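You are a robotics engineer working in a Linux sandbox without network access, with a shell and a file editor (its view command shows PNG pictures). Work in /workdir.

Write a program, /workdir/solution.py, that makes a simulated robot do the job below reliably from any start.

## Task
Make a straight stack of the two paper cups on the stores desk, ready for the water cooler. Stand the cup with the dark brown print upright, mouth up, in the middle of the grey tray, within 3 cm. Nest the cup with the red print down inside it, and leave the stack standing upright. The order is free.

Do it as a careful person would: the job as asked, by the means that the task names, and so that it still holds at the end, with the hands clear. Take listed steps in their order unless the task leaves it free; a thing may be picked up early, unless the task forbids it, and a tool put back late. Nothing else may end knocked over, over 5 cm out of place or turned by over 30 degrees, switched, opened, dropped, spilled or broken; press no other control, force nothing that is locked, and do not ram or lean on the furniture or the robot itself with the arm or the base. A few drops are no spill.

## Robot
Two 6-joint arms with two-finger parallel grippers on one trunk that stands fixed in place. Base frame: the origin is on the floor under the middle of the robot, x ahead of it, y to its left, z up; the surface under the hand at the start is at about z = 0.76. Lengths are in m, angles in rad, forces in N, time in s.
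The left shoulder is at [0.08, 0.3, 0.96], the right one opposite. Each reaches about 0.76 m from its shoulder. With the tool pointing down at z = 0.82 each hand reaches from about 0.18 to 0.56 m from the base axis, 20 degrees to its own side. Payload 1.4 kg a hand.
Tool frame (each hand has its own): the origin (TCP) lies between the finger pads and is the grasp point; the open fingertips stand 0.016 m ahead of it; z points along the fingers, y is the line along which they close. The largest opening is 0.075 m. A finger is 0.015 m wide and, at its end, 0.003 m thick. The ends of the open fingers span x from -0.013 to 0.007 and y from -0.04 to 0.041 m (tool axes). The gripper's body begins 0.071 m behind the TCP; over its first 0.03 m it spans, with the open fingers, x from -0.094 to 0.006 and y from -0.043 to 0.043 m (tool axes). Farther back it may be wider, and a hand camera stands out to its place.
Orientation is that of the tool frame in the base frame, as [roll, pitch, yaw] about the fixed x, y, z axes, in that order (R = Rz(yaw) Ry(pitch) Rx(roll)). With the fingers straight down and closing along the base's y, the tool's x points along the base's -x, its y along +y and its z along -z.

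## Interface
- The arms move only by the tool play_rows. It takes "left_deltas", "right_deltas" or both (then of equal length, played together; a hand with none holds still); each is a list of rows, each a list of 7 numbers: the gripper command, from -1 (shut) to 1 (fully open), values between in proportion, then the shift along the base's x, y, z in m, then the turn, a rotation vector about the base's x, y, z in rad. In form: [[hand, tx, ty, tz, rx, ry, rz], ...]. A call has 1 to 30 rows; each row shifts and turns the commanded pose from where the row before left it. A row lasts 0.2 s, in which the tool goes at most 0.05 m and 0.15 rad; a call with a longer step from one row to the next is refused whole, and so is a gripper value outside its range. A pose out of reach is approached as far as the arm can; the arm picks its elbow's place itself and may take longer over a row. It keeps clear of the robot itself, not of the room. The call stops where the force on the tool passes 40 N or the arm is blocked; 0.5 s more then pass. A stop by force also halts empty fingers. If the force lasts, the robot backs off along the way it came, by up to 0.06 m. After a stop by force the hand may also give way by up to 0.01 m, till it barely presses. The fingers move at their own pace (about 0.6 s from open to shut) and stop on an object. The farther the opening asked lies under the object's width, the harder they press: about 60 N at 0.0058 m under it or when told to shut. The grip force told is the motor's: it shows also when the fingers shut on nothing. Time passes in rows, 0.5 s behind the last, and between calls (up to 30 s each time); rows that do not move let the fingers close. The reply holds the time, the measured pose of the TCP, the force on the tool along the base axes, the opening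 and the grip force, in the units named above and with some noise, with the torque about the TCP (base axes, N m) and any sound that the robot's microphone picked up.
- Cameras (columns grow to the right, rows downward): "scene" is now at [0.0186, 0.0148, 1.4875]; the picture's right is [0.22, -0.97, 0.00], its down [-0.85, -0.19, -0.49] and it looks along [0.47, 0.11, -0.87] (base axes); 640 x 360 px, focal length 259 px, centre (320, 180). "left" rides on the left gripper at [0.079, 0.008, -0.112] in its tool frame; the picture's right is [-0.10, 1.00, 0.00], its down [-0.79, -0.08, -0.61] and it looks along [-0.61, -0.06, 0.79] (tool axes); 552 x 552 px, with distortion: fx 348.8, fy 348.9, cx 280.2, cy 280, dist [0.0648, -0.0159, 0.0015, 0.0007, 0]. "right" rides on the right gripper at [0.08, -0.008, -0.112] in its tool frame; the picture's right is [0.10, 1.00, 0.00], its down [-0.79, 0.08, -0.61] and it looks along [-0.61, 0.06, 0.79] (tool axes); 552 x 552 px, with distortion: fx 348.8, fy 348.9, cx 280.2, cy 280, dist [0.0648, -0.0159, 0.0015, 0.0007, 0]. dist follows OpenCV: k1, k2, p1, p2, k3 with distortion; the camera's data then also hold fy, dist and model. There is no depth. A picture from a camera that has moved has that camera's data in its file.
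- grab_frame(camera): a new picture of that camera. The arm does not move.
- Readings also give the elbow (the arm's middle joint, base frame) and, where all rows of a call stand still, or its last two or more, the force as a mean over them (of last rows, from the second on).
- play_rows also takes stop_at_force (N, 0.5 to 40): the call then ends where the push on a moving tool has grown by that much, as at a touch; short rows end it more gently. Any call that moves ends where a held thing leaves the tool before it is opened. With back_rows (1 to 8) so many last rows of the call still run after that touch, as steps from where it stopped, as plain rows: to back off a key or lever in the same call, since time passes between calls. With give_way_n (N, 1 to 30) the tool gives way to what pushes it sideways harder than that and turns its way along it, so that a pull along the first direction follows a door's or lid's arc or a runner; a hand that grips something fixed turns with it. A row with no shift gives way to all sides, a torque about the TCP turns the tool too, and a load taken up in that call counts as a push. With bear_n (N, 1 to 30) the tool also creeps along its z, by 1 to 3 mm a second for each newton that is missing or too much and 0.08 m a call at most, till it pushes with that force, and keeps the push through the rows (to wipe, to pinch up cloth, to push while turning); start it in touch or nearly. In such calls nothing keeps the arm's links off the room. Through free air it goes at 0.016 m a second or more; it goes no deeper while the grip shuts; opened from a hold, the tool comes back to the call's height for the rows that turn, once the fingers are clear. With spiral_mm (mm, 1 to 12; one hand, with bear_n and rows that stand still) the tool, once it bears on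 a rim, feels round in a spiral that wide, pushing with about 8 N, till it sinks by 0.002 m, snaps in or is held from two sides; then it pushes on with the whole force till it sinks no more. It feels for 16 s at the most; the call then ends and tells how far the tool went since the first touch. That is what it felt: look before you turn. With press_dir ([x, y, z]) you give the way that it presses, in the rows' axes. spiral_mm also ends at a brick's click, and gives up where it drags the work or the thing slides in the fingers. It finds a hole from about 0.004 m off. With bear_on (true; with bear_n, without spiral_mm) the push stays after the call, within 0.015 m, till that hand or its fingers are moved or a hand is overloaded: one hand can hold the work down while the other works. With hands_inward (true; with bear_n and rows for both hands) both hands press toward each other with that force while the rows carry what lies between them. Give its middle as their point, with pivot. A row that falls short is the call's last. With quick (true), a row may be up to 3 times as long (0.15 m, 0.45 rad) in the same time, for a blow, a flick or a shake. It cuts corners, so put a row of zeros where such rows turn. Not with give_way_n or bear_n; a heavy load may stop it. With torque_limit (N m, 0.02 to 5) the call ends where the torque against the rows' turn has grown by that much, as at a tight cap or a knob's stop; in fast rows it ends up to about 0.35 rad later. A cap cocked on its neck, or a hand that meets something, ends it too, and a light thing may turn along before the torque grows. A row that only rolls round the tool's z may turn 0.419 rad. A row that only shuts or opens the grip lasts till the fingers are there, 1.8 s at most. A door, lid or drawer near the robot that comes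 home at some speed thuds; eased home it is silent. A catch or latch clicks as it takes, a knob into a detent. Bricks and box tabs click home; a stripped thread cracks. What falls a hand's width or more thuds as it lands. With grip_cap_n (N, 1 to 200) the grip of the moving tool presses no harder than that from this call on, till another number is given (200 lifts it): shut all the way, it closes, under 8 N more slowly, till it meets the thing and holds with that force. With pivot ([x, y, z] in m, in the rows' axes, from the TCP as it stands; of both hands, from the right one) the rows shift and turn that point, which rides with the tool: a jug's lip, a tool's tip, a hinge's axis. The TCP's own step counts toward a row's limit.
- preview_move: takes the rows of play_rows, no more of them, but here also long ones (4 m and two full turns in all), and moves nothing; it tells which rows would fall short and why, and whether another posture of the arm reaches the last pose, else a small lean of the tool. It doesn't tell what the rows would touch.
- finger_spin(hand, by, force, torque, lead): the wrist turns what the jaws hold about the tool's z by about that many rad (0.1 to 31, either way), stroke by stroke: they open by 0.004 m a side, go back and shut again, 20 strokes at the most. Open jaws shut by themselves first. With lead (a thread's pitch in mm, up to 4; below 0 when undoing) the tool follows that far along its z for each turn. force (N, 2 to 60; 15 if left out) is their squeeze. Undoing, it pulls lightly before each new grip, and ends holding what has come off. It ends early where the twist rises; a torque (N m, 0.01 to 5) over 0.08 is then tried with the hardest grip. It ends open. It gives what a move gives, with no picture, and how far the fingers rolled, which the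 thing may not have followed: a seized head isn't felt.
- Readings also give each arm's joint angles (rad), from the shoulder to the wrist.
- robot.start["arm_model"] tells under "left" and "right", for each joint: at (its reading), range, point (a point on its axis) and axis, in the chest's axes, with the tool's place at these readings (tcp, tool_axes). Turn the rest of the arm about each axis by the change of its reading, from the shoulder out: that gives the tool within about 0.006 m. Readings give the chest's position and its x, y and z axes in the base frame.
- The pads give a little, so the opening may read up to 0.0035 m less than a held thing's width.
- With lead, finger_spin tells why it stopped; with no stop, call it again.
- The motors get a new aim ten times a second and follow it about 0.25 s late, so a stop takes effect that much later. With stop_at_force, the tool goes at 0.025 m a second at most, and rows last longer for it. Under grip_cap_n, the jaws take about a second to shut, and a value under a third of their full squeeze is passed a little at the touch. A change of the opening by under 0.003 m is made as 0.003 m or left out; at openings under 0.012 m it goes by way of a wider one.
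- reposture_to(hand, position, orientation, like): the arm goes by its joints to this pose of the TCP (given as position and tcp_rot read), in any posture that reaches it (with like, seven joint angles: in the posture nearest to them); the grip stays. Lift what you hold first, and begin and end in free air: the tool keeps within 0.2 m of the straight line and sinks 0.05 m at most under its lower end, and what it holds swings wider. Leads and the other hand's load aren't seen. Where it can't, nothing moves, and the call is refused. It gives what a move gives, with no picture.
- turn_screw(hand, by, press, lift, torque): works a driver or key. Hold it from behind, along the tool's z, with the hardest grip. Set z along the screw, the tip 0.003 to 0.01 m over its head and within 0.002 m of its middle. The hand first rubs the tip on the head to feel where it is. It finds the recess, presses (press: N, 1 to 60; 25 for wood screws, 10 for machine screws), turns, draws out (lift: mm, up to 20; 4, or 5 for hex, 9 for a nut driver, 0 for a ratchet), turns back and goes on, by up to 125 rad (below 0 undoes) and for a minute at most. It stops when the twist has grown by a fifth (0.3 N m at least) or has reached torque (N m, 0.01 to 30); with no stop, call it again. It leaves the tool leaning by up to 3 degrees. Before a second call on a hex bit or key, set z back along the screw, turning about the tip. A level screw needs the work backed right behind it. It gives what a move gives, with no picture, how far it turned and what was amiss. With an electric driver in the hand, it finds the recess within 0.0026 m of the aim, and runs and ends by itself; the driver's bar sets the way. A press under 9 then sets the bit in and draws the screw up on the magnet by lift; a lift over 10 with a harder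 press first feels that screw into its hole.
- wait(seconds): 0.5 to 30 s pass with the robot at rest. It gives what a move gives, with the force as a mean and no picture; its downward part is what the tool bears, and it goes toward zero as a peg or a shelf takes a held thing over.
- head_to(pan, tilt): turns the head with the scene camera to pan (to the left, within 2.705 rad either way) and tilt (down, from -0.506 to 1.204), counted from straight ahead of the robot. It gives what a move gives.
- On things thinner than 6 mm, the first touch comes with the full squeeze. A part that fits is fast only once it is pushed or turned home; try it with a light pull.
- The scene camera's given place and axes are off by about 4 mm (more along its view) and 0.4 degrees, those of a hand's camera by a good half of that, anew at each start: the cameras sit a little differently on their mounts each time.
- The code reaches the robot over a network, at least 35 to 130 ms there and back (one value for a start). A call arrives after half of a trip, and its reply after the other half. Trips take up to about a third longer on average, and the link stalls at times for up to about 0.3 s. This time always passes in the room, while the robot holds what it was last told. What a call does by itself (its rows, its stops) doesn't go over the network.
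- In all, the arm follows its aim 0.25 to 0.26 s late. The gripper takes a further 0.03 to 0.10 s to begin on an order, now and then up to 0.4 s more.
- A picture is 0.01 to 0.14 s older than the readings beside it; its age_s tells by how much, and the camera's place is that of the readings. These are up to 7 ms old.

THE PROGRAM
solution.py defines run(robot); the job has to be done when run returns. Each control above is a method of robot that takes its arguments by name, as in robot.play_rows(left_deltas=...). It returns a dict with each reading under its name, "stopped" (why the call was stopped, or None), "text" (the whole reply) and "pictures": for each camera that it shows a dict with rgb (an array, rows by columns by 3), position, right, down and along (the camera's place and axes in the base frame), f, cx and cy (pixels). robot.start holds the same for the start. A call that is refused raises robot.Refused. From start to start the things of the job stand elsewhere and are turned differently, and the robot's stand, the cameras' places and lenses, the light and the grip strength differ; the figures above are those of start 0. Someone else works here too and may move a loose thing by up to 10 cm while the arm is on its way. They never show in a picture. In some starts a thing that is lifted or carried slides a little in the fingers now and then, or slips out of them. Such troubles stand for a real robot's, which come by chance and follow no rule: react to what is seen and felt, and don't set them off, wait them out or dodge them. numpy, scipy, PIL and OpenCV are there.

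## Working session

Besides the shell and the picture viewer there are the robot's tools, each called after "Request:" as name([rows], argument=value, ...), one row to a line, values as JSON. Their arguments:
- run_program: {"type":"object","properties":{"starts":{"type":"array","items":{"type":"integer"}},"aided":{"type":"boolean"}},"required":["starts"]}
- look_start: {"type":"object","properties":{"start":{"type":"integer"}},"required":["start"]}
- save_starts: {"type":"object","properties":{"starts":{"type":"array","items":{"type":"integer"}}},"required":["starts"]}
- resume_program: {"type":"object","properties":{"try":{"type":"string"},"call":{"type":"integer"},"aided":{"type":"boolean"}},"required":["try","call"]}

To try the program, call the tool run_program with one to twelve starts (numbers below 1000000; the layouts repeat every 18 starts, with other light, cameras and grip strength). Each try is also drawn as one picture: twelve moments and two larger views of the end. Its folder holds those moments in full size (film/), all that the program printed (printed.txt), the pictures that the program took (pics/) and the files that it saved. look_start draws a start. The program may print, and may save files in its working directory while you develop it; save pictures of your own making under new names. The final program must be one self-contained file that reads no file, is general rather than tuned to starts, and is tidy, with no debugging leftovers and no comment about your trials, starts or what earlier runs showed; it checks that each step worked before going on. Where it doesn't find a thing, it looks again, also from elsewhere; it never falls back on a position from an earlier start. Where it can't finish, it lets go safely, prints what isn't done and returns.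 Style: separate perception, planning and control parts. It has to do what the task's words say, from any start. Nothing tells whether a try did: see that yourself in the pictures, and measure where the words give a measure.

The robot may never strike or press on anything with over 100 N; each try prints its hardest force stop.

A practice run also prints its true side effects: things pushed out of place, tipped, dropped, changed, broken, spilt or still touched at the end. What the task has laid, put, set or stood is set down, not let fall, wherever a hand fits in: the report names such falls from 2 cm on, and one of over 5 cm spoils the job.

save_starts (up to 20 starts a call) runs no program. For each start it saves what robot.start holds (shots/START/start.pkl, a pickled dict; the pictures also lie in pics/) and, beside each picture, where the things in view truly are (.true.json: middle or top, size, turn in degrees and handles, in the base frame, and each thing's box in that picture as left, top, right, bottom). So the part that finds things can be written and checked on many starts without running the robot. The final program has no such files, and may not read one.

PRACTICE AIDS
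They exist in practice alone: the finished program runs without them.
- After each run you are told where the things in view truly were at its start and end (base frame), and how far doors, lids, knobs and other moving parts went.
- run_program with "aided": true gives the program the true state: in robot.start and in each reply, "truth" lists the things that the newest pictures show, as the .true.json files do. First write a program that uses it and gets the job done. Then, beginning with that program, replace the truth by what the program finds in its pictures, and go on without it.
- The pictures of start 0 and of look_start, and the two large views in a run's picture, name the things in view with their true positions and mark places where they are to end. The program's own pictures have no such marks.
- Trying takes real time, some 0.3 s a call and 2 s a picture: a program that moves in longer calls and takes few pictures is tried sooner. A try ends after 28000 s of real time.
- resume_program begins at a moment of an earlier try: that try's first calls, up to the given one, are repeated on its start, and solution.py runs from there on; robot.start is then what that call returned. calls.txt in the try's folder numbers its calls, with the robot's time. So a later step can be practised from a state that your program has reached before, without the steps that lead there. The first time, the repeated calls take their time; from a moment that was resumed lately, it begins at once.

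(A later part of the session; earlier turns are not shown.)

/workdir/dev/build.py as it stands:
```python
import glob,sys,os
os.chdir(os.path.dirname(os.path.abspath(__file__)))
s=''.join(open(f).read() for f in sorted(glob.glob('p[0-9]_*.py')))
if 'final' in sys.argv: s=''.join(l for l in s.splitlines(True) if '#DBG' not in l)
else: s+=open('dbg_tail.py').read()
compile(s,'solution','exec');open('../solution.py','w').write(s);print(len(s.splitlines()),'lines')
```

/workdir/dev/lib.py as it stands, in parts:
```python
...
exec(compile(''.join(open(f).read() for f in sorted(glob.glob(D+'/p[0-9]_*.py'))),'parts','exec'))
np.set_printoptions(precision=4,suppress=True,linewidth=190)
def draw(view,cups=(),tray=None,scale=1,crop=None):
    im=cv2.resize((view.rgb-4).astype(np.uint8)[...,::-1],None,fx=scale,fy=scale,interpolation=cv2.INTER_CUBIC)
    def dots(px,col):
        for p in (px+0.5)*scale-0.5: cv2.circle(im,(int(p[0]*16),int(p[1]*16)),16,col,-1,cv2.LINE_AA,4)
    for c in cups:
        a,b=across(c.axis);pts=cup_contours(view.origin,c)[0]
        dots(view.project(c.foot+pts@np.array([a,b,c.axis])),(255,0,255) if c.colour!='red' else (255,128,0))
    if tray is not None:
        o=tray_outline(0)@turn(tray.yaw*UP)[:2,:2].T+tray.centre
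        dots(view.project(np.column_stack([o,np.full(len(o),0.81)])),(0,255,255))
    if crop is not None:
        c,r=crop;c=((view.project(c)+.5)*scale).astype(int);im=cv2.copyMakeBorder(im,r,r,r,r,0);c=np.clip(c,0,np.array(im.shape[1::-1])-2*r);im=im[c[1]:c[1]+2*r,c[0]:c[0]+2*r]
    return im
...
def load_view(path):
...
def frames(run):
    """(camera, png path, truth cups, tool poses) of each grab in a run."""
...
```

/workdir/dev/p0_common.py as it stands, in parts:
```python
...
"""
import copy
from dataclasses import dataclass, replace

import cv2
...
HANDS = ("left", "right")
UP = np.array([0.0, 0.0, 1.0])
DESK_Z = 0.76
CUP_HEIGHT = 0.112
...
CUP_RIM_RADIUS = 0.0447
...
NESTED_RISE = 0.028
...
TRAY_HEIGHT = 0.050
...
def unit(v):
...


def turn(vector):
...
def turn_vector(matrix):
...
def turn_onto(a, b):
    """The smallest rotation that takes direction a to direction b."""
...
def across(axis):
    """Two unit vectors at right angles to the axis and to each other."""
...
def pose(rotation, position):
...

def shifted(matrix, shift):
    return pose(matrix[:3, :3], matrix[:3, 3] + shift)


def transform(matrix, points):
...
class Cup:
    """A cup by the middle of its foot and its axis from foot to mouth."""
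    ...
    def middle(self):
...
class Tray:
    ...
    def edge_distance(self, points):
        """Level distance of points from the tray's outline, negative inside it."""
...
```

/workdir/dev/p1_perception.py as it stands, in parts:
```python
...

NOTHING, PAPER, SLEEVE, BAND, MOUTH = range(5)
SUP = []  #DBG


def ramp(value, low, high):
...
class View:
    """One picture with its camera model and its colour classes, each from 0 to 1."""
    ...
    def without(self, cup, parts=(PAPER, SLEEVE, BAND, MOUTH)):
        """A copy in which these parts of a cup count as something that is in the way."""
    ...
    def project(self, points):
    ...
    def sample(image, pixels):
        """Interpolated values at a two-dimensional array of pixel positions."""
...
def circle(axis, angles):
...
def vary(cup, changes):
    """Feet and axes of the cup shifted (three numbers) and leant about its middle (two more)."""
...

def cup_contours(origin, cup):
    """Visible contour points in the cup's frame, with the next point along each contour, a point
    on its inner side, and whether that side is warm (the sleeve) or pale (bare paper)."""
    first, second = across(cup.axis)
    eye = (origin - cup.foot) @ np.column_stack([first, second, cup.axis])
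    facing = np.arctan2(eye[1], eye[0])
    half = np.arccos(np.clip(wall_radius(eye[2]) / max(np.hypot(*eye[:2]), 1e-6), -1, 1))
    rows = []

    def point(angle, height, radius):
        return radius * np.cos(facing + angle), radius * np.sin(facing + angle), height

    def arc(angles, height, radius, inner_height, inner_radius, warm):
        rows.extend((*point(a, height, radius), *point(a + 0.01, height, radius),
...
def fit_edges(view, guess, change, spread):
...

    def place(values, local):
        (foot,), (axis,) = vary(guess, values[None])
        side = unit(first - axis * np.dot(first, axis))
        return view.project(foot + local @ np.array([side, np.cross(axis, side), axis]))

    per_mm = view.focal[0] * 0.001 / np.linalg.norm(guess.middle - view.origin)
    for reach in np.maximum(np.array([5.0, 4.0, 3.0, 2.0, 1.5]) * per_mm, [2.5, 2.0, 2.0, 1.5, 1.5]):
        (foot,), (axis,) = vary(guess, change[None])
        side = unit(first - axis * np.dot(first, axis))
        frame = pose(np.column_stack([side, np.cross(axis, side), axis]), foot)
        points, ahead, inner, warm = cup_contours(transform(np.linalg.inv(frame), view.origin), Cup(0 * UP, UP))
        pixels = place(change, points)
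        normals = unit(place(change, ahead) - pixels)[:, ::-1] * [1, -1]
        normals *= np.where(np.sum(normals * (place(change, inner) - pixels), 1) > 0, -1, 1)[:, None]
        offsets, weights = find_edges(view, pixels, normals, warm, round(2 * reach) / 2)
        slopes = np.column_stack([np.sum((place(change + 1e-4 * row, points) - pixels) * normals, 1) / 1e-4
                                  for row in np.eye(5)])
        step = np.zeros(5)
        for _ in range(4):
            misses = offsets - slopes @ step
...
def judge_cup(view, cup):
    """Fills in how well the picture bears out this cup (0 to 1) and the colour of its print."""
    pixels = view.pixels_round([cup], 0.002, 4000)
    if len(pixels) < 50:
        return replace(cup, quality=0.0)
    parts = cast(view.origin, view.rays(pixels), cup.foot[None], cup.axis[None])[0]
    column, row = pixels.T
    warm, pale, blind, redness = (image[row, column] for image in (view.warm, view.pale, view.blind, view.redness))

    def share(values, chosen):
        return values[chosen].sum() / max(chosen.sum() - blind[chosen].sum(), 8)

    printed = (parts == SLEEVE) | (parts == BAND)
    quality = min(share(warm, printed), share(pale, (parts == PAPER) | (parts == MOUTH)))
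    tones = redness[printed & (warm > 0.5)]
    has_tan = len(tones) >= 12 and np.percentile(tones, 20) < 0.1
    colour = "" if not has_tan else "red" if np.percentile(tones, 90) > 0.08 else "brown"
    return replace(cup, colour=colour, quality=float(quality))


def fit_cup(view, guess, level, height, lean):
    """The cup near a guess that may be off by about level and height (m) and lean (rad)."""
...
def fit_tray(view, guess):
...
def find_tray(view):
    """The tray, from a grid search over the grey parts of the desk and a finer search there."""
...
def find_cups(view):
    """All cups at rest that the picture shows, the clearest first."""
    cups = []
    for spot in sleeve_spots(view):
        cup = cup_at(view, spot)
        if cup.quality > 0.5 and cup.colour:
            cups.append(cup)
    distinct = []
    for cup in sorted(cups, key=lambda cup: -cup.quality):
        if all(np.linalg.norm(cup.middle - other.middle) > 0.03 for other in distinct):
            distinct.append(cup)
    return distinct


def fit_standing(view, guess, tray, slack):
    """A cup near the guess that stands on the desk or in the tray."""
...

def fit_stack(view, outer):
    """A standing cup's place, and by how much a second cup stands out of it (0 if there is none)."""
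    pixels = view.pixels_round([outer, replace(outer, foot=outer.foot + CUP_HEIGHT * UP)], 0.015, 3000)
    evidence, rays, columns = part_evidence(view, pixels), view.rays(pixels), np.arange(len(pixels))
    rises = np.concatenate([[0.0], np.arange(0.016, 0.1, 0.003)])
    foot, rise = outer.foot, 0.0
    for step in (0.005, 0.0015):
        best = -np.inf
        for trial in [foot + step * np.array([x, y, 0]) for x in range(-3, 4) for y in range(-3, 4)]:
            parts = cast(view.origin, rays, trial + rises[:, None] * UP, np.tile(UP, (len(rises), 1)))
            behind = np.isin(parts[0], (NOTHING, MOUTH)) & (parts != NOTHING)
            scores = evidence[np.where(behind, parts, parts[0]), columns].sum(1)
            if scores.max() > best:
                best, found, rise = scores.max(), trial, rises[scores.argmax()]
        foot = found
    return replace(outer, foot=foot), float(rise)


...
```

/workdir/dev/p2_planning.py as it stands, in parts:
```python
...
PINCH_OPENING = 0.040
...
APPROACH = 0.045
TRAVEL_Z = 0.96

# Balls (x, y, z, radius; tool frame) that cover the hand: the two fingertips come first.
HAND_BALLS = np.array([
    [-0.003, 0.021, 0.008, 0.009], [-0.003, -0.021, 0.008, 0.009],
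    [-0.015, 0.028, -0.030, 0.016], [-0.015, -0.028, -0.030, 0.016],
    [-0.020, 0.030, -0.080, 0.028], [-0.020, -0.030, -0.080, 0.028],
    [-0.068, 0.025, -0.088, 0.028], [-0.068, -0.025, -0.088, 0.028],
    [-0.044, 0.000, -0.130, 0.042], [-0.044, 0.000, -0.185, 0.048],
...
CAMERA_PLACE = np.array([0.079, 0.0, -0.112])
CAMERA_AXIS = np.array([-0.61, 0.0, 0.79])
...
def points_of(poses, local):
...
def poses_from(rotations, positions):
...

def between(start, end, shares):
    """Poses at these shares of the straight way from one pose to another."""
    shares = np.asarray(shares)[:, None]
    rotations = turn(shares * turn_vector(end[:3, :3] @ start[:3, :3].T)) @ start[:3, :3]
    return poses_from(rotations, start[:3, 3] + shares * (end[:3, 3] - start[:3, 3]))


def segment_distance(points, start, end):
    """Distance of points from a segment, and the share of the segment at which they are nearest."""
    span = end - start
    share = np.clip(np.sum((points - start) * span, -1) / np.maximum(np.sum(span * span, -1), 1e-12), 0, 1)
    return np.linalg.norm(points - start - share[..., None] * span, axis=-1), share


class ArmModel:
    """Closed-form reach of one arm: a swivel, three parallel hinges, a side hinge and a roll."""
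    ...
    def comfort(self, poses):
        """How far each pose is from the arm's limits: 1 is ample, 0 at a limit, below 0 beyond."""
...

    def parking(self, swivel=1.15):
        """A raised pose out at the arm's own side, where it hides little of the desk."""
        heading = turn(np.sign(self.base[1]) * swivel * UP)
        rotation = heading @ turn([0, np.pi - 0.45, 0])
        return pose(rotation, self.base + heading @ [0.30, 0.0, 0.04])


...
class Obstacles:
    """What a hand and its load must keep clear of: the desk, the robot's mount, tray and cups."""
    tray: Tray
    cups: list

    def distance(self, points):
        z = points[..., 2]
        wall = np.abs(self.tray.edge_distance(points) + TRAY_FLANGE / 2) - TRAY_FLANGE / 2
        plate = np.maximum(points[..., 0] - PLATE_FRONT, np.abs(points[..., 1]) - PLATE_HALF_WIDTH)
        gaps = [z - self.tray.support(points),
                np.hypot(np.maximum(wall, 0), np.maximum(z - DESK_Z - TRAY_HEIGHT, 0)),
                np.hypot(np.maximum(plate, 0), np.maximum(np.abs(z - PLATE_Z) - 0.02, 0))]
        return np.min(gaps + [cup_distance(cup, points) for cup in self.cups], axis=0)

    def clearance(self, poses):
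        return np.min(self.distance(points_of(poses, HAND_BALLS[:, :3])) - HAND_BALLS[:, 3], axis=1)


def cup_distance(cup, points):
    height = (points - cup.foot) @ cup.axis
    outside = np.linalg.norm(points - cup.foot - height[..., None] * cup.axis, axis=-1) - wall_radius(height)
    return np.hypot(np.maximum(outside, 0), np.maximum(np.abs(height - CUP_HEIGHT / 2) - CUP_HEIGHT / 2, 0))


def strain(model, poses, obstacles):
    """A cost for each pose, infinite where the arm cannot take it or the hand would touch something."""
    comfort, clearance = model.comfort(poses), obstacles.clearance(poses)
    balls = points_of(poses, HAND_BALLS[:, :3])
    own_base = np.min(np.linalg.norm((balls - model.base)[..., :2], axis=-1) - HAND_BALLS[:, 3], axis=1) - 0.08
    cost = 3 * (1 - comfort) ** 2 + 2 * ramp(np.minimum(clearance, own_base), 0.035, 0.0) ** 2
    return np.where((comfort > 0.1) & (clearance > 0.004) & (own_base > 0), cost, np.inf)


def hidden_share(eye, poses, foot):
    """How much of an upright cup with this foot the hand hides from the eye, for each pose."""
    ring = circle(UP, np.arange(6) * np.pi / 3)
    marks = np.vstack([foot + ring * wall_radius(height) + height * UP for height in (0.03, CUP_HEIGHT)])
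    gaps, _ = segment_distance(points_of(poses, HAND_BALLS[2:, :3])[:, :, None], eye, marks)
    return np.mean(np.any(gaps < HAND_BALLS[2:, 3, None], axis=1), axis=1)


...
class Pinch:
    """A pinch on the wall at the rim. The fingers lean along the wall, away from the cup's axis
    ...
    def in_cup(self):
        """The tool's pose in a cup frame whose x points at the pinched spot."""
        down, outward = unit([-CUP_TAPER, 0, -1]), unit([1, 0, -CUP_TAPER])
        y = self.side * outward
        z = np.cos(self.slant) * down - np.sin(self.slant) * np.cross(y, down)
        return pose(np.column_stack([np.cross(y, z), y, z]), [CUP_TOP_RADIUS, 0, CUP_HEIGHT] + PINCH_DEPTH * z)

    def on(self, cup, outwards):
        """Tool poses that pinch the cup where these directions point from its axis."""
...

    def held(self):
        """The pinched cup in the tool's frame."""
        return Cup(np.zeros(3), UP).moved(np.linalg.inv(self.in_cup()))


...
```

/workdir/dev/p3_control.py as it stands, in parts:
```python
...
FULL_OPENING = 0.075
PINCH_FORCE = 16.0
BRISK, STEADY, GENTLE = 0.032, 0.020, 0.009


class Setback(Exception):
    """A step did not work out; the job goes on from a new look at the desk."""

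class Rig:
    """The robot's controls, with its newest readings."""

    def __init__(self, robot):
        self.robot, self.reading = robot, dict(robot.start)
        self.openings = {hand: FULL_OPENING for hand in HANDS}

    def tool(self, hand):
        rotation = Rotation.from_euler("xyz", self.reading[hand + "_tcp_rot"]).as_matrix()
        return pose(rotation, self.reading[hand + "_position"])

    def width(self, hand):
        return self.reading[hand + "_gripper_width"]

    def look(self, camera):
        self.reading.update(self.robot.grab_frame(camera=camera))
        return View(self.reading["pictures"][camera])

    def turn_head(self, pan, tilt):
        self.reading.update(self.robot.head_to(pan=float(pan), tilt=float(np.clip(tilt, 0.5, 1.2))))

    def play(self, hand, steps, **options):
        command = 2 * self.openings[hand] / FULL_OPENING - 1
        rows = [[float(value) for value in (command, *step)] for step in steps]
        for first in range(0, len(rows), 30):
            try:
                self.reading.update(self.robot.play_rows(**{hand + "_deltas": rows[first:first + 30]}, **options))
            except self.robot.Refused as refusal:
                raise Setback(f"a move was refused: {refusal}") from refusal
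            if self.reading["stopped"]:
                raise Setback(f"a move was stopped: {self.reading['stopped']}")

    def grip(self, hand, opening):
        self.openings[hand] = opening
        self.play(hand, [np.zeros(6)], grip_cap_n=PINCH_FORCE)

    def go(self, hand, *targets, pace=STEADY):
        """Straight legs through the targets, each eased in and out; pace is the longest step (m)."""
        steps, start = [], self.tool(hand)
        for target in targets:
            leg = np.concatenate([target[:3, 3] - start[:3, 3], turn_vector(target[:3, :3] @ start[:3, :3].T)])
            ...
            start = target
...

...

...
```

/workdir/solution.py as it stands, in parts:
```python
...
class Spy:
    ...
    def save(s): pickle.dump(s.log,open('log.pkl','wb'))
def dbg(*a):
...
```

```bash
cd /workdir/dev; mkdir -p old && cp p*.py old/ && python3 - <<'EOF'
s=open('p1_perception.py').read()
i=s.index('def fit_stack(view, outer):')
s=s[:i]+'''def stack_rise(view, outer):
    """By how much the topmost rim over a standing cup lies above that cup's own."""
    rises = np.arange(0.0, 0.1, 0.002)
    away = (outer.foot - view.origin)[:2]
    ring = circle(UP, np.arctan2(away[1], away[0]) + np.linspace(-1.7, 1.7, 25))
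    inside, outside = (view.sample(view.light, view.project(outer.mouth + rises[:, None, None] * UP + ring * radius))
                       for radius in CUP_RIM_RADIUS + np.array([-0.003, 0.003]))
    return float(rises[np.tanh((inside - outside) / 1.5).mean(1).argmax()])


class DeskMap:
    """How much bare desk a picture shows round each place."""
    ORIGIN, STEP, SHAPE = np.array([0.0, -0.8]), 0.01, np.array([95, 160])

    def __init__(self, view):
        cells = np.moveaxis(np.indices(self.SHAPE), 0, -1) * self.STEP + self.ORIGIN
        self.points = np.dstack([cells, np.full(self.SHAPE, DESK_Z)])
        bare = cv2.blur(view.sample(view.green, view.project(self.points)), (2, 2)) > 0.6
        self.rooms = self.STEP * cv2.distanceTransform(np.pad(bare, 1).astype(np.uint8), cv2.DIST_L2, 5)[1:-1, 1:-1]

    def room(self, points):
        cells = np.clip(((points[..., :2] - self.ORIGIN) / self.STEP).round().astype(int), 0, self.SHAPE - 1)
        return self.rooms[cells[..., 0], cells[..., 1]]

    def free_spots(self, near):
        """Places with room for a cup, a hand's width apart, the nearest to a point first."""
        spots, chosen = self.points[self.rooms > CUP_RIM_RADIUS + 0.015], []
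        for spot in spots[np.argsort(np.linalg.norm(spots - near, axis=1))]:
            if all(np.linalg.norm(spot - other) > 0.07 for other in chosen):
                chosen.append(spot)
        return chosen


@dataclass
class Scene:
    """What one look shows; a thing that was not found is None. If the red cup is in the brown one,
    rise tells by how much it stands out."""
    eye: np.ndarray
    desk: DeskMap
    tray: Tray = None
    brown: Cup = None
    red: Cup = None
    rise: float = 0.0

    def missing(self):
        things = {"tray": self.tray, "brown cup": self.brown, "red cup": self.red}
        return [name for name, thing in things.items() if thing is None]

    def off_centre(self):
        return float(np.linalg.norm(self.brown.foot[:2] - self.tray.centre))


def read_scene(view):
    scene, tray = Scene(view.origin, DeskMap(view)), find_tray(view)
    if tray is None or tray.quality < TRAY_SEEN:
        return scene
    cups = [fit_standing(view, cup, tray, 0.003) if cup.standing else cup for cup in find_cups(view)]
    brown, red = (next((cup for cup in cups if cup.colour == colour), None) for colour in ("brown", "red"))
    rise = 0.0
    if brown and brown.standing and (red is None or np.linalg.norm(red.middle - brown.middle) < 0.065):
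        rise = stack_rise(view, brown)
        dbg("rise", rise)  #DBG
        if rise > NESTED_RISE / 2:
            red = Cup(brown.foot + rise * UP, UP, "red")
        else:
            rise = 0.0
    return replace(scene, tray=tray, brown=brown, red=red, rise=rise)


def follow_tray(view, tray):
    """The tray where it was or, if it has been moved, where it is now; None if it does not show."""
    same = fit_tray(view, tray)
    if same.quality < TRAY_SEEN + 0.1:
        moved = find_tray(view)
        if moved and moved.quality > max(same.quality + 0.05, TRAY_SEEN):
            return moved
    return same if same.quality > 0.7 * TRAY_SEEN else None


'''
s=s.replace("NOTHING, PAPER, SLEEVE, BAND, MOUTH = range(5)\n","NOTHING, PAPER, SLEEVE, BAND, MOUTH = range(5)\nCUP_SEEN, TRAY_SEEN = 0.5, 0.35\n")
s=s.replace("if cup.quality > 0.5 and cup.colour:","if cup.quality > CUP_SEEN and cup.colour:")
s=s.replace('''    quality = min(share(warm, printed), share(pale, (parts == PAPER) | (parts == MOUTH)))
''','''    quality = share(pale, (parts == PAPER) | (parts == MOUTH))
    if printed.mean() > 0.03:
        quality = min(quality, share(warm, printed))
''')
s=s.replace('''def cup_contours(origin, cup):
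    """Visible contour points in the cup's frame, with the next point along each contour, a point
    on its inner side, and whether that side is warm (the sleeve) or pale (bare paper)."""
    first, second = across(cup.axis)
    eye = (origin - cup.foot) @ np.column_stack([first, second, cup.axis])
''','''def cup_contours(eye):
    """Contour points that show from an eye, all in the cup's frame: with the next point along each
    contour, a point on its inner side, and whether that side is warm (the sleeve) or pale."""
''')
s=s.replace('''    def place(values, local):
        (foot,), (axis,) = vary(guess, values[None])
        side = unit(first - axis * np.dot(first, axis))
        return view.project(foot + local @ np.array([side, np.cross(axis, side), axis]))
''','''    def frame(values):
        (foot,), (axis,) = vary(guess, values[None])
        side = unit(first - axis * np.dot(first, axis))
        return pose(np.column_stack([side, np.cross(axis, side), axis]), foot)

    def place(values, local):
        return view.project(transform(frame(values), local))
''')
s=s.replace('''        (foot,), (axis,) = vary(guess, change[None])
        side = unit(first - axis * np.dot(first, axis))
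        frame = pose(np.column_stack([side, np.cross(axis, side), axis]), foot)
        points, ahead, inner, warm = cup_contours(transform(np.linalg.inv(frame), view.origin), Cup(0 * UP, UP))
''','''        points, ahead, inner, warm = cup_contours(transform(np.linalg.inv(frame(change)), view.origin))
''')
open('p1_perception.py','w').write(s)
l=open('lib.py').read()
l=l.replace("pts=cup_contours(view.origin,c)[0]","pts=cup_contours(np.array([a,b,c.axis])@(view.origin-c.foot))[0]")
l=l.replace("np.set_printoptions","def dbg(*a): pass\nnp.set_printoptions",1)
open('lib.py','w').write(l)

s=open('p2_planning.py').read()
s=s.replace("TRAVEL_Z = 0.96\n","TRAVEL_Z = 0.98\nCLUTTER_HEIGHT = 0.075\nSLANTS = np.radians([-45, -30, -15, 0, 10, 20, 30, 35, 40, 45, 50, 55, 60, 65, 70])\nROUND = np.radians(np.arange(0, 360, 10))\n")
s=s.replace('''def between(start, end, shares):
    """Poses at these shares of the straight way from one pose to another."""
    shares = np.asarray(shares)[:, None]
    rotations = turn(shares * turn_vector(end[:3, :3] @ start[:3, :3].T)) @ start[:3, :3]
    return poses_from(rotations, start[:3, 3] + shares * (end[:3, 3] - start[:3, 3]))
''','''def twists(first, second):
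    """The angle between each of the first poses (rows) and each of the second (columns)."""
    traces = np.einsum("aij,bij->ab", first[:, :3, :3], second[:, :3, :3])
    return np.arccos(np.clip((traces - 1) / 2, -1, 1))
''')
s=s.replace('''    """Distance of points from a segment, and the share of the segment at which they are nearest."""
''','')
s=s.replace("share[..., None] * span, axis=-1), share\n","share[..., None] * span, axis=-1)\n").replace("gaps, _ = segment_distance","gaps = segment_distance")
s=s.replace('''    def parking(self, swivel=1.15):
''','''    def swing(self, angles):
        rotations = turn(np.asarray(angles)[:, None] * UP)
        return poses_from(rotations, self.base - rotations @ self.base)

    def route(self, start, end, shares):
        """Poses at these shares of the way from one pose to another, on an arc round the swivel."""
        angles = np.array([np.arctan2(*(at[:3, 3] - self.base)[1::-1]) for at in (start, end)])
        start, end = self.swing(-angles) @ [start, end]
        rotations = turn(np.outer(shares, turn_vector(end[:3, :3] @ start[:3, :3].T))) @ start[:3, :3]
        positions = start[:3, 3] + np.outer(shares, end[:3, 3] - start[:3, 3])
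        return self.swing(np.interp(shares, [0, 1], angles)) @ poses_from(rotations, positions)

    def parking(self, swivel):
''')
s=s.replace('''    tray: Tray
    cups: list

    def distance''','''    desk: DeskMap
    tray: Tray
    cups: list

    def distance''')
s=s.replace('''        return np.min(self.distance(points_of(poses, HAND_BALLS[:, :3])) - HAND_BALLS[:, 3], axis=1)
''','''        return np.min(self.distance(points_of(poses, HAND_BALLS[:, :3])) - HAND_BALLS[:, 3], axis=1)

    def over_clutter(self, poses):
        """Whether the hand comes low over a place where something else may be standing."""
        balls, radii = points_of(poses, HAND_BALLS[4:, :3]), HAND_BALLS[4:, 3]
        low = balls[..., 2] - radii < DESK_Z + CLUTTER_HEIGHT
        return np.any(low & (self.desk.room(balls) < radii) & (self.tray.edge_distance(balls) > 0.04), axis=1)
''')
s=s.replace("    cost = 3 * (1 - comfort) ** 2 + 2 * ramp(np.minimum(clearance, own_base), 0.035, 0.0) ** 2\n","    tight = ramp(np.minimum(clearance, own_base), 0.035, 0.0)\n    cost = 3 * (1 - comfort) ** 2 + 2 * tight ** 2 + obstacles.over_clutter(poses)\n")
i=s.index('    def held(self):')
s=s[:i]+'''
def backed_off(grasps, cup, distance):
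    """Pinching poses drawn back from the rim, between the cup's axis and the line of the fingers."""
    return shifted(grasps, distance * unit(cup.axis - grasps[..., :3, 2]))


def viewpoint(model, near, cup, obstacles):
    """A pose close to a given one from which the hand's camera has the cup well in its picture."""
    options = [(tip, back, lift) for tip in np.arange(-0.3, 0.91, 0.15) for back in (0.0, 0.03, 0.06, 0.09)
               for lift in (0.0, 0.03, 0.06)]
    tip, back, lift = np.array(options).T
    rotations = near[:3, :3] @ turn(tip[:, None] * [0, 1, 0])
    poses = poses_from(rotations, near[:3, 3] + lift[:, None] * UP - back[:, None] * near[:3, 2])
    sight = unit(cup.middle - points_of(poses, CAMERA_PLACE[None])[:, 0])
    off_centre = np.arccos(np.sum(sight * (rotations @ unit(CAMERA_AXIS)), 1))
    end_on = np.abs(sight @ cup.axis)
    costs = (strain(model, poses, replace(obstacles, cups=obstacles.cups + [cup])) * 0.3 + np.abs(tip)
             + 5 * (back + lift) + 6 * np.maximum(off_centre - 0.52, 0) + 6 * np.maximum(end_on - 0.85, 0))
    return poses[costs.argmin()] if np.isfinite(costs.min()) else near


@dataclass
class Goal:
    """Where a cup's foot is to stand: on the "desk", in the "tray" or in the other "cup"."""
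    kind: str
    foot: np.ndarray

    @property
    def entry(self):
        """Height over the goal at which the cup is lined up."""
        return CUP_HEIGHT - NESTED_RISE + 0.018 if self.kind == "cup" else TRAY_HEIGHT + 0.02

    @property
    def pause(self):
        """Height over the goal of the last look on the way down."""
        return 0.047 if self.kind == "cup" else 0.025

    @property
    def slack(self):
        return {"cup": 0.004, "tray": 0.007, "desk": 0.012}[self.kind]


def placing_costs(model, poses, goal, obstacles, eye):
    """Costs of tool poses that have the cup at its goal, with the way down to them."""
    if goal.kind == "cup":
        obstacles = replace(obstacles, cups=[])
    above = shifted(poses, (goal.entry + 0.01) * UP)
    hidden = hidden_share(eye, above, goal.foot + goal.entry * UP) + hidden_share(eye, poses, goal.foot)
    return 0.5 * strain(model, poses, obstacles) + strain(model, above, obstacles) + hidden


def carry_way(model, start, placing, goal, obstacles):
    """The poses over a start and over a placing between which a held cup passes above all else,
    or None if the arm cannot go that way."""
    shares = np.linspace(0, 1, 12)
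    track = model.route(start, placing, shares)[:, :2, 3]
    crossing = any(np.linalg.norm(track - cup.middle[:2], axis=1).min() < 0.16 for cup in obstacles.cups)
    foot_z = DESK_Z + (CUP_HEIGHT + 0.028 if crossing else CLUTTER_HEIGHT + 0.015)
    over = shifted(placing, (foot_z - goal.foot[2]) * UP)
    up = shifted(start, max(over[2, 3] - start[2, 3], 0) * UP)
    way = model.route(up, over, shares)
    return (up, over) if np.all(model.comfort(way) > 0.03) and np.all(obstacles.clearance(way) > 0.004) else None


def plan_carry(model, start, placings, goal, obstacles, eye):
    """The carry to the easiest of several placings, or None."""
    costs = placing_costs(model, placings, goal, obstacles, eye) + 0.3 * twists(start[None], placings)[0]
    ways = (carry_way(model, start, placings[i], goal, obstacles) for i in np.argsort(costs) if np.isfinite(costs[i]))
    return next(filter(None, ways), None)


@dataclass
class Plan:
    """Which hand takes a cup to a goal, how it pinches it and on which side of the rim."""
    model: ArmModel
    cup: Cup
    goal: Goal
    obstacles: Obstacles
    pinch: Pinch
    outward: np.ndarray
    cost: float

    def grasp(self, cup):
        return self.pinch.on(cup, self.outward[None])[0]


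def plan_transfer(models, cup, goal, obstacles, eye, failed=()):
    """The easiest way for one hand to take a cup and stand it at a goal, or None. Grasps like
    those that have failed count as harder."""
    outwards, options = circle(cup.axis, ROUND), []
    for model, slant, side in itertools.product(models, SLANTS, (1, -1)):
        pinch = Pinch(slant, side)
        takes = pinch.on(cup, outwards)
        taking = (strain(model, takes, obstacles) + strain(model, backed_off(takes, cup, APPROACH), obstacles)) / 2
        if not np.isfinite(taking).any():
            continue
        for grasp in failed:
            alike = np.linalg.norm(takes[:, :3, 3] - grasp[:3, 3], axis=1) < 0.05
            taking += 1.5 * (alike & (twists(takes, grasp[None])[:, 0] < 0.5))
        places = pinch.on(Cup(goal.foot, UP), circle(UP, ROUND))
        costs = (taking[:, None] + placing_costs(model, places, goal, obstacles, eye) + 0.3 * twists(takes, places)
                 + min(3 * (slant - 0.6) ** 2, 1.2) + 1.5 * (slant < 0))
        for take in np.argsort(costs.min(1))[:3]:
            plan = Plan(model, cup, goal, obstacles, pinch, outwards[take], float(costs[take].min()))
            options.append((plan, takes[take], places[costs[take].argmin()]))
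    for plan, take, place in sorted(options, key=lambda option: option[0].cost):
        if np.isfinite(plan.cost) and carry_way(plan.model, take, place, goal, obstacles):
            return plan
    return None


def plan_move(models, scene, cup, goal, failed):
    """The next transfer that brings a cup to a goal: straight there, or else to a free spot from
    which it can go on. With no goal, the cup is only stood on a free spot."""
    obstacles = Obstacles(scene.desk, scene.tray, [other for other in (scene.brown, scene.red)
                                                   if other is not None and other is not cup])
    direct = goal and plan_transfer(models, cup, goal, obstacles, scene.eye, failed)
    if direct and (cup.standing or direct.cost < 4.0):
        return direct
    plans = [direct] if direct else []
    for spot in scene.desk.free_spots((cup.foot + scene.tray.floor) / 2)[:12]:
        first = plan_transfer(models, cup, Goal("desk", spot), obstacles, scene.eye, failed)
        second = first and plan_transfer(models, Cup(spot, UP), goal or Goal("tray", scene.tray.floor),
                                         obstacles if goal else replace(obstacles, cups=[]), scene.eye)
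        if second:
            plans.append(replace(first, cost=first.cost + 0.5 * second.cost + 0.5))
    return min(plans, key=lambda plan: plan.cost, default=None)


def next_move(scene):
    """Which cup has to move next and to which goal (None: out of the way), or None if none has to."""
    brown, red, tray = scene.brown, scene.red, scene.tray
    if tray is None or brown is None:
        return None
    if not brown.standing or scene.off_centre() > (0.024 if scene.rise else 0.015):
        in_the_way = red is not None and (scene.rise or cup_distance(red, tray.floor + 0.04 * UP) < 0.05)
        return (red, None) if in_the_way else (brown, Goal("tray", tray.floor))
    if red is None or 0 < scene.rise < NESTED_RISE + 0.012:
        return None
    return red, Goal("cup", brown.foot + NESTED_RISE * UP)


'''
s=s.replace("PINCH_DEPTH * z)\n\n    def on","PINCH_DEPTH * z)\n\n    def on")
open('p2_planning.py','w').write(s)

s=open('p0_common.py').read()
s=s.replace("import copy\n","import copy\nimport itertools\n")
s=s.replace('''def shifted(matrix, shift):
    return pose(matrix[:3, :3], matrix[:3, 3] + shift)
''','''def shifted(poses, shift):
    poses = poses.copy()
    poses[..., :3, 3] += shift
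    return poses
''')
open('p0_common.py','w').write(s)

s=open('p3_control.py').read()
i=s.index('class Rig:')
s=s[:i]+'''class Rig:
    """The robot's controls, with its newest readings."""

    def __init__(self, robot):
        self.robot, self.reading = robot, dict(robot.start)
        self.models = {hand: ArmModel(robot.start, hand) for hand in HANDS}
        self.openings = {hand: FULL_OPENING for hand in HANDS}

    def call(self, control, **arguments):
        try:
            self.reading.update(getattr(self.robot, control)(**arguments))
        except self.robot.Refused as refusal:
            raise Setback(f"{control} was refused: {refusal}") from refusal

    def tool(self, hand):
        rotation = Rotation.from_euler("xyz", self.reading[hand + "_tcp_rot"]).as_matrix()
        return pose(rotation, self.reading[hand + "_position"])

    def pinching(self, hand):
        return self.openings[hand] == 0 and self.reading[hand + "_gripper_width"] > 0.001

    def look(self, camera):
        self.call("grab_frame", camera=camera)
        return View(self.reading["pictures"][camera])

    def play(self, hand, steps, **options):
        command = 2 * self.openings[hand] / FULL_OPENING - 1
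        rows = [[float(value) for value in (command, *step)] for step in steps]
        for first in range(0, len(rows), 30):
            self.call("play_rows", **{hand + "_deltas": rows[first:first + 30]}, **options)
            if self.reading["stopped"]:
                raise Setback(f"a move was stopped: {self.reading['stopped']}")

    def grip(self, hand, opening):
        self.openings[hand] = opening
        self.play(hand, [np.zeros(6)], grip_cap_n=PINCH_FORCE)

    def go(self, hand, *targets, pace=STEADY):
        """Legs through the targets, each eased in and out; pace is the longest step (m)."""
        def steps_at(start, end, shares):
            way = self.models[hand].route(start, end, shares)
            turns = turn_vector(way[1:, :3, :3] @ way[:-1, :3, :3].transpose(0, 2, 1))
            return np.column_stack([np.diff(way[:, :3, 3], axis=0), turns])

        steps = []
        for start, end in zip((self.tool(hand), *targets), targets):
            tenths = np.linalg.norm(steps_at(start, end, np.linspace(0, 1, 11)).reshape(10, 2, 3), axis=2)
            length = 10 * np.max(tenths / [pace, 4 * pace])
            weights = np.ones(int(length) + 1 + (length > 1))
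            weights[[0, -1]] = 0.5
            steps += list(steps_at(start, end, np.append(0, np.cumsum(weights)) / weights.sum()))
        self.play(hand, steps)

    def reach(self, hand, target, tolerance, pace=GENTLE):
        """Goes to a target, and makes up for what the soft joints fell short of."""
        self.go(hand, target, pace=pace)
        now = self.tool(hand)
        if max(np.linalg.norm(target[:3, 3] - now[:3, 3]), 0.1 * twists(now[None], target[None])[0, 0]) > tolerance:
            self.go(hand, target, pace=GENTLE)

    def feel_down(self, hand, lowest):
        """Lowers the hand in small steps till it no longer follows or the tool is at that height."""
        height = self.tool(hand)[2, 3]
        while height > lowest:
            self.play(hand, [[0, 0, -FEEL_STEP, 0, 0, 0]])
            before, height = height, self.tool(hand)[2, 3]
            dbg("feel", (before - height) * 1e3, (height - lowest) * 1e3, self.reading[hand + "_force"])  #DBG
            if before - height < 0.45 * FEEL_STEP:
                return

    def travel(self, hand, target):
        """Takes an empty hand up, across above everything on the desk, and down to the target."""
        up, over = (shifted(end, max(TRAVEL_Z - end[2, 3], 0) * UP) for end in (self.tool(hand), target))
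        self.go(hand, up, over, target, pace=BRISK)

    def park(self, swivel):
        for hand, model in self.models.items():
            if np.linalg.norm(self.tool(hand)[:3, 3] - model.parking(swivel)[:3, 3]) > 0.04:
                self.travel(hand, model.parking(swivel))


'''
s=s.replace("BRISK, STEADY, GENTLE = 0.032, 0.020, 0.009\n","BRISK, STEADY, GENTLE = 0.032, 0.020, 0.009\nFEEL_STEP = 0.003\n")
open('p3_control.py','w').write(s)
EOF
cat > p4_job.py <<'EOF'
# ---------------------------------------------------------------------------------------------
# The job
# ---------------------------------------------------------------------------------------------

ROUNDS = 14
# Head pan, head tilt and swivel of the parked arms for each look at the desk. The usual one comes
# first, and once more at the end in case no look shows everything.
LOOKOUTS = ((0.0, 1.0, 1.15), (-0.5, 0.95, 1.55), (0.5, 0.95, 1.55), (0.0, 1.15, 0.75), (0.0, 1.0, 1.15))


class Load:
    """A pinched cup. The hand's camera tells how it sits in the fingers (seen, in the tool's frame).
    Twist and offset make that agree with the scene camera, since the arm's readings are a bit off;
    doubt is by how much the cup's height may still be wrong."""

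    def __init__(self, plan, seen, tool):
        self.hand, self.obstacles, self.seen = plan.model.hand, plan.obstacles, seen.moved(np.linalg.inv(tool))
        self.twist, self.offset, self.doubt = np.eye(3), np.zeros(3), 0.003 if plan.cup.standing else 0.012
        if plan.cup.standing:
            self.agree(plan.cup, tool)

    def cup(self, tool):
        return self.seen.moved(pose(tool[:3, :3] @ self.twist, tool[:3, 3] + self.offset))

    def agree(self, cup, tool):
        self.twist = turn_onto(self.seen.axis, tool[:3, :3].T @ cup.axis)
        self.offset = self.offset + cup.middle - self.cup(tool).middle

    def upright(self, foot, tool, yaws=(0.0,)):
        """Tool poses, turned by yaws from the one next to a given pose, with the cup upright at a place."""
        rotations = turn(np.outer(yaws, UP)) @ turn_onto(self.cup(tool).axis, UP) @ tool[:3, :3]
        return poses_from(rotations, foot - self.offset - rotations @ self.twist @ self.seen.foot)

    def finger_depth(self):
        return float((self.seen.mouth - [0.0, 0.0, 0.016]) @ self.seen.axis)


class Job:
    def __init__(self, robot):
        self.rig, self.scene, self.failed = Rig(robot), None, []

    def survey(self):
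        """Looks at the desk with the arms out of the way, and from elsewhere while something is missing."""
        for pan, tilt, swivel in LOOKOUTS:
            self.rig.park(swivel)
            self.rig.call("head_to", pan=pan, tilt=tilt)
            self.scene = read_scene(self.rig.look("scene"))
            dbg("survey", self.scene.tray, self.scene.brown, self.scene.red, self.scene.rise)  #DBG
            if not self.scene.missing():
                return

    def spot(self, hand, guess, slack, lean):
        """The cup near a guess as the hand's camera shows it, in the frame of the arm's readings."""
        view = self.rig.look(hand)
        for scale in (1.0, 2.5):
            cup = fit_cup(view, guess, scale * slack, scale * slack, scale * lean)
            dbg("hand", cup, "moved", (cup.middle - guess.middle) * 1e3, np.round(SUP, 2) * 100)  #DBG
            if cup.quality > 0.7:
                break
        if cup.quality < CUP_SEEN or np.linalg.norm(cup.middle - guess.middle) > 0.04:
            raise Setback("the cup is not where it was")
        return cup

    def take(self, plan):
        """Brings the fingers astride the rim, guided by the hand's camera, and shuts them."""
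        rig, hand, cup = self.rig, plan.model.hand, plan.cup

        def aim():
            tcp, grasp = rig.tool(hand)[:3, 3], plan.grasp(seen)
            return pose(grasp[:3, :3], tcp + turn_onto(seen.axis, cup.axis) @ (grasp[:3, 3] - tcp))

        rig.openings[hand] = PINCH_OPENING
        rig.travel(hand, viewpoint(plan.model, backed_off(plan.grasp(cup), cup, APPROACH), cup, plan.obstacles))
        seen = self.spot(hand, cup, 0.012, 0.07 if cup.standing else 0.15)
        rig.reach(hand, backed_off(aim(), cup, 0.035), 0.006, STEADY)
        seen = self.spot(hand, seen, 0.006, 0.04)
        try:
            for _ in range(4):
                rig.reach(hand, aim(), 0.003)
                seen = self.spot(hand, seen, 0.005, 0.04)
                miss = aim()[:3, 3] - rig.tool(hand)[:3, 3]
                dbg("miss", miss * 1e3)  #DBG
                if abs(miss @ cup.axis) < 0.0025 and np.linalg.norm(miss) < 0.0045:
                    break
            if np.linalg.norm(miss) > 0.008:
                raise Setback("the fingers do not get to the rim")
            load = Load(plan, seen, rig.tool(hand))
            rig.grip(hand, 0.0)
            if not rig.pinching(hand):
                raise Setback("the fingers shut on nothing")
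            return load
        except Setback:
            rig.grip(hand, PINCH_OPENING)
            rig.go(hand, backed_off(rig.tool(hand), cup, 0.06))
            raise

    def check(self, load):
        """Makes sure that the cup is still held, and sees how it sits in the fingers now."""
        if not self.rig.pinching(load.hand):
            raise Setback("the cup has slipped out of the fingers")
        tool = self.rig.tool(load.hand)
        load.seen = self.spot(load.hand, load.seen.moved(tool), 0.005, 0.08).moved(np.linalg.inv(tool))
        dbg("in hand", load.seen.mouth * 1e3, np.degrees(load.seen.axis), "width", self.rig.reading[load.hand + "_gripper_width"], load.finger_depth())  #DBG

    def sight(self, load, goal):
        """Finds the held cup and its goal in one scene picture, and gives the goal as it is now."""
        self.check(load)
        view, tool = self.rig.look("scene"), self.rig.tool(load.hand)
        guess, brown = load.cup(tool), self.scene.brown
        low = guess.foot[2] - goal.foot[2] < goal.pause + 0.015
        cup = fit_cup(view.without(brown, (PAPER, SLEEVE, BAND)) if goal.kind == "cup" else view,
                      guess, 0.004 if low else 0.01, 0.0005, 0.005 if low else 0.05)
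        dbg("scene held", cup, "moved", (cup.middle - guess.middle) * 1e3)  #DBG
        if cup.quality > CUP_SEEN:
            load.agree(cup, tool)
        if goal.kind == "tray":
            tray = follow_tray(view, load.obstacles.tray)
            dbg("scene tray", tray)  #DBG
            if tray is None:
                raise Setback("the tray is not where it was")
            load.obstacles = replace(load.obstacles, tray=tray)
            return Goal("tray", tray.floor)
        if goal.kind == "cup":
            now = fit_standing(view.without(load.cup(tool)), brown, self.scene.tray, 0.004)
            dbg("scene brown", now)  #DBG
            if now.quality < CUP_SEEN or np.linalg.norm(now.foot - brown.foot) > 0.012:
                raise Setback("the brown cup is not where it was")
            return Goal("cup", now.foot + NESTED_RISE * UP)
        return goal

    def way_to(self, load, goal):
        tool = self.rig.tool(load.hand)
        placings = load.upright(goal.foot, tool, ROUND)
        return plan_carry(self.rig.models[load.hand], tool, placings, goal, load.obstacles, self.scene.eye)

    def carry(self, load, goal):
        """Lifts the cup and brings it upright over the goal."""
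        for leg in (0, 1):
            way = self.way_to(load, goal)
            if way is None:
                raise Setback("the hand cannot bring the cup there")
            self.rig.reach(load.hand, way[leg], 0.015, STEADY)
            if leg == 0:
                self.check(load)

    def lower(self, load, goal, height):
        target = load.upright(goal.foot + height * UP, self.rig.tool(load.hand))[0]
        self.rig.reach(load.hand, target, 0.002)

    def line_up(self, load, goal):
        """Brings the cup straight over the goal and part of the way down."""
        for _ in range(8):
            goal = self.sight(load, goal)
            cup = load.cup(self.rig.tool(load.hand))
            off, height = np.linalg.norm((cup.foot - goal.foot)[:2]), (cup.foot - goal.foot)[2]
            dbg("off", (cup.foot - goal.foot) * 1e3, "tilt", np.degrees(cup.tilt))  #DBG
            if off > 0.04:
                self.carry(load, goal)
            elif height > goal.pause + 0.015:
                self.lower(load, goal, goal.pause if off < goal.slack and cup.tilt < 0.06 else goal.entry)
            elif off > goal.slack or cup.tilt > 0.06:
                self.lower(load, goal, goal.pause)
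            else:
                return goal
        if off > 2 * goal.slack:
            raise Setback("the cup does not line up")
        return goal

    def set_down(self, load, goal):
        """Lowers the cup till it is felt to stand, lets go and lifts the hand clear."""
        rig, hand = self.rig, load.hand
        spare = max(load.finger_depth() + 0.004 - NESTED_RISE, 0.0) if goal.kind == "cup" else 0.0
        standing = load.upright(goal.foot + spare * UP, rig.tool(hand))[0]
        rig.go(hand, shifted(standing, load.doubt * UP), pace=GENTLE)
        rig.feel_down(hand, standing[2, 3] - load.doubt + FEEL_STEP / 2)
        rig.look(hand); dbg("released", "(not yet)", load.cup(rig.tool(hand)), spare)  #DBG
        rig.grip(hand, 0.03)
        rig.look(hand); dbg("released")  #DBG
        rig.reach(hand, shifted(rig.tool(hand), 0.06 * UP), 0.015, STEADY)

    def deliver(self, load, goal):
        self.carry(load, goal)
        self.set_down(load, self.line_up(load, goal))

    def set_aside(self, load, near):
        """Stands a cup that cannot go to its goal on bare desk, or else lowers it where it is."""
        rig, hand = self.rig, load.hand
        try:
            if rig.pinching(hand):
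                goals = (Goal("desk", spot) for spot in DeskMap(rig.look("scene")).free_spots(near))
                goal = next((goal for goal in goals if self.way_to(load, goal)), None)
                if goal:
                    self.deliver(load, goal)
        finally:
            if rig.pinching(hand):
                tool = rig.tool(hand)
                rig.go(hand, shifted(tool, -0.015 * UP), pace=GENTLE)
                rig.feel_down(hand, tool[2, 3] - load.cup(tool).foot[2] + DESK_Z)
            rig.grip(hand, PINCH_OPENING)

    def transfer(self, plan):
        dbg("plan", plan.cup.colour, "to", plan.goal.kind, plan.goal.foot * 1e3, plan.model.hand, np.degrees(plan.pinch.slant), plan.pinch.side, plan.cost)  #DBG
        self.failed.append(plan.grasp(plan.cup))
        load = self.take(plan)
        try:
            self.deliver(load, plan.goal)
        except Setback:
            self.set_aside(load, plan.cup.foot)
            raise
        self.failed.clear()

    def work(self):
        """Looks, makes the move that is due, and looks again, till no move is left."""
        for rounds_left in reversed(range(ROUNDS)):
            try:
                self.survey()
                move = next_move(self.scene)
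                if move is None or not rounds_left:
                    return
                plan = plan_move(self.rig.models.values(), self.scene, *move, self.failed)
                if plan is None:
                    raise Setback(f"no hand can get at the {move[0].colour} cup")
                self.transfer(plan)
            except Setback as setback:
                print(f"Looking again, since {setback}.")

    def report(self):
        scene = self.scene
        if scene is None or scene.tray is None or scene.brown is None:
            return "Not done: the tray or the brown cup was not found, so no stack was made."
        if not scene.brown.standing or scene.off_centre() > 0.03:
            return "Not done: the brown cup does not stand in the middle of the tray with the red one in it."
        if not 0 < scene.rise < NESTED_RISE + 0.012:
            return "Not done: the brown cup stands in the tray, but the red cup is not seen nested in it."
        return (f"Done: the stack stands {scene.off_centre() * 1000:.0f} mm from the middle of the tray, "
                f"the red rim {scene.rise * 1000:.0f} mm above the brown one.")


def run(robot):
    robot = Spy(robot)  #DBG
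    job = Job(robot)
    job.work()
    print(job.report())
    robot.save()  #DBG
EOF
python3 build.py; python3 -m pyflakes ../solution.py 2>&1 | head
cat > t_rise.py <<'EOF'
from lib import *
for run in sys.argv[1:]:
    for cam,f,T,r in frames(run):
        if cam!='scene' or abs(r['left_position'][1])<0.5 or abs(r['right_position'][1])<0.55: continue
        v=load_view(f);t0=time.time();sc=read_scene(v)
        print(f[8:],f'{time.time()-t0:.1f}s',sc.missing(),'rise',sc.rise,'own',sc.brown and stack_rise(v,sc.brown),'true',[t['centre'][2] for t in T],'spots',len(sc.desk.free_spots(0*UP)))
EOF
OMP_NUM_THREADS=1 python3 t_rise.py ../runs/005_*
```

```text
1320 lines
python3.13: No module named pyflakes
005_start1/pics/005_scene.png 2.1s [] rise 0.0 own 0.0 true [0.816, 0.816] spots 81
005_start1/pics/040_scene.png 2.0s [] rise 0.0 own 0.0 true [0.82, 0.816] spots 87
005_start1/pics/068_scene.png 1.8s [] rise 0.026000000000000002 own 0.026000000000000002 true [0.82, 0.849] spots 92
005_start10/pics/005_scene.png 1.7s [] rise 0.0 own 0.0 true [0.816, 0.816] spots 49
005_start10/pics/040_scene.png 1.9s [] rise 0.0 own 0.0 true [0.82, 0.816] spots 56
005_start10/pics/073_scene.png 1.8s [] rise 0.028 own 0.028 true [0.82, 0.849] spots 61
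005_start13/pics/005_scene.png 1.9s [] rise 0.0 own 0.0 true [0.816, 0.816] spots 49
005_start13/pics/039_scene.png 1.8s [] rise 0.0 own 0.0 true [0.82, 0.816] spots 54
005_start13/pics/074_scene.png 1.6s [] rise 0.026000000000000002 own 0.026000000000000002 true [0.82, 0.848] spots 62
005_start2/pics/005_scene.png 1.6s [] rise 0.0 own 0.0 true [0.816, 0.816] spots 75
005_start2/pics/018_scene.png 1.6s [] rise 0.0 own 0.0 true [0.816, 0.816] spots 73
005_start2/pics/048_scene.png 1.6s [] rise 0.0 own 0.0 true [0.82, 0.816] spots 80
005_start2/pics/082_scene.png 1.3s [] rise 0.03 own 0.03 true [0.82, 0.849] spots 82
005_start3/pics/005_scene.png 2.1s [] rise 0.0 own 0.0 true [0.816, 0.816] spots 83
005_start3/pics/040_scene.png 1.9s [] rise 0.0 own 0.0 true [0.82, 0.816] spots 89
005_start3/pics/074_scene.png 1.9s [] rise 0.028 own 0.028 true [0.82, 0.848] spots 96
005_start4/pics/005_scene.png 1.7s [] rise 0.0 own 0.0 true [0.816, 0.816] spots 76
005_start4/pics/040_scene.png 1.9s [] rise 0.0 own 0.0 true [0.82, 0.816] spots 85
005_start4/pics/048_scene.png 1.9s [] rise 0.0 own 0.0 true [0.82, 0.816] spots 88
005_start4/pics/082_scene.png 1.6s [] rise 0.028 own 0.028 true [0.82, 0.85] spots 88
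```

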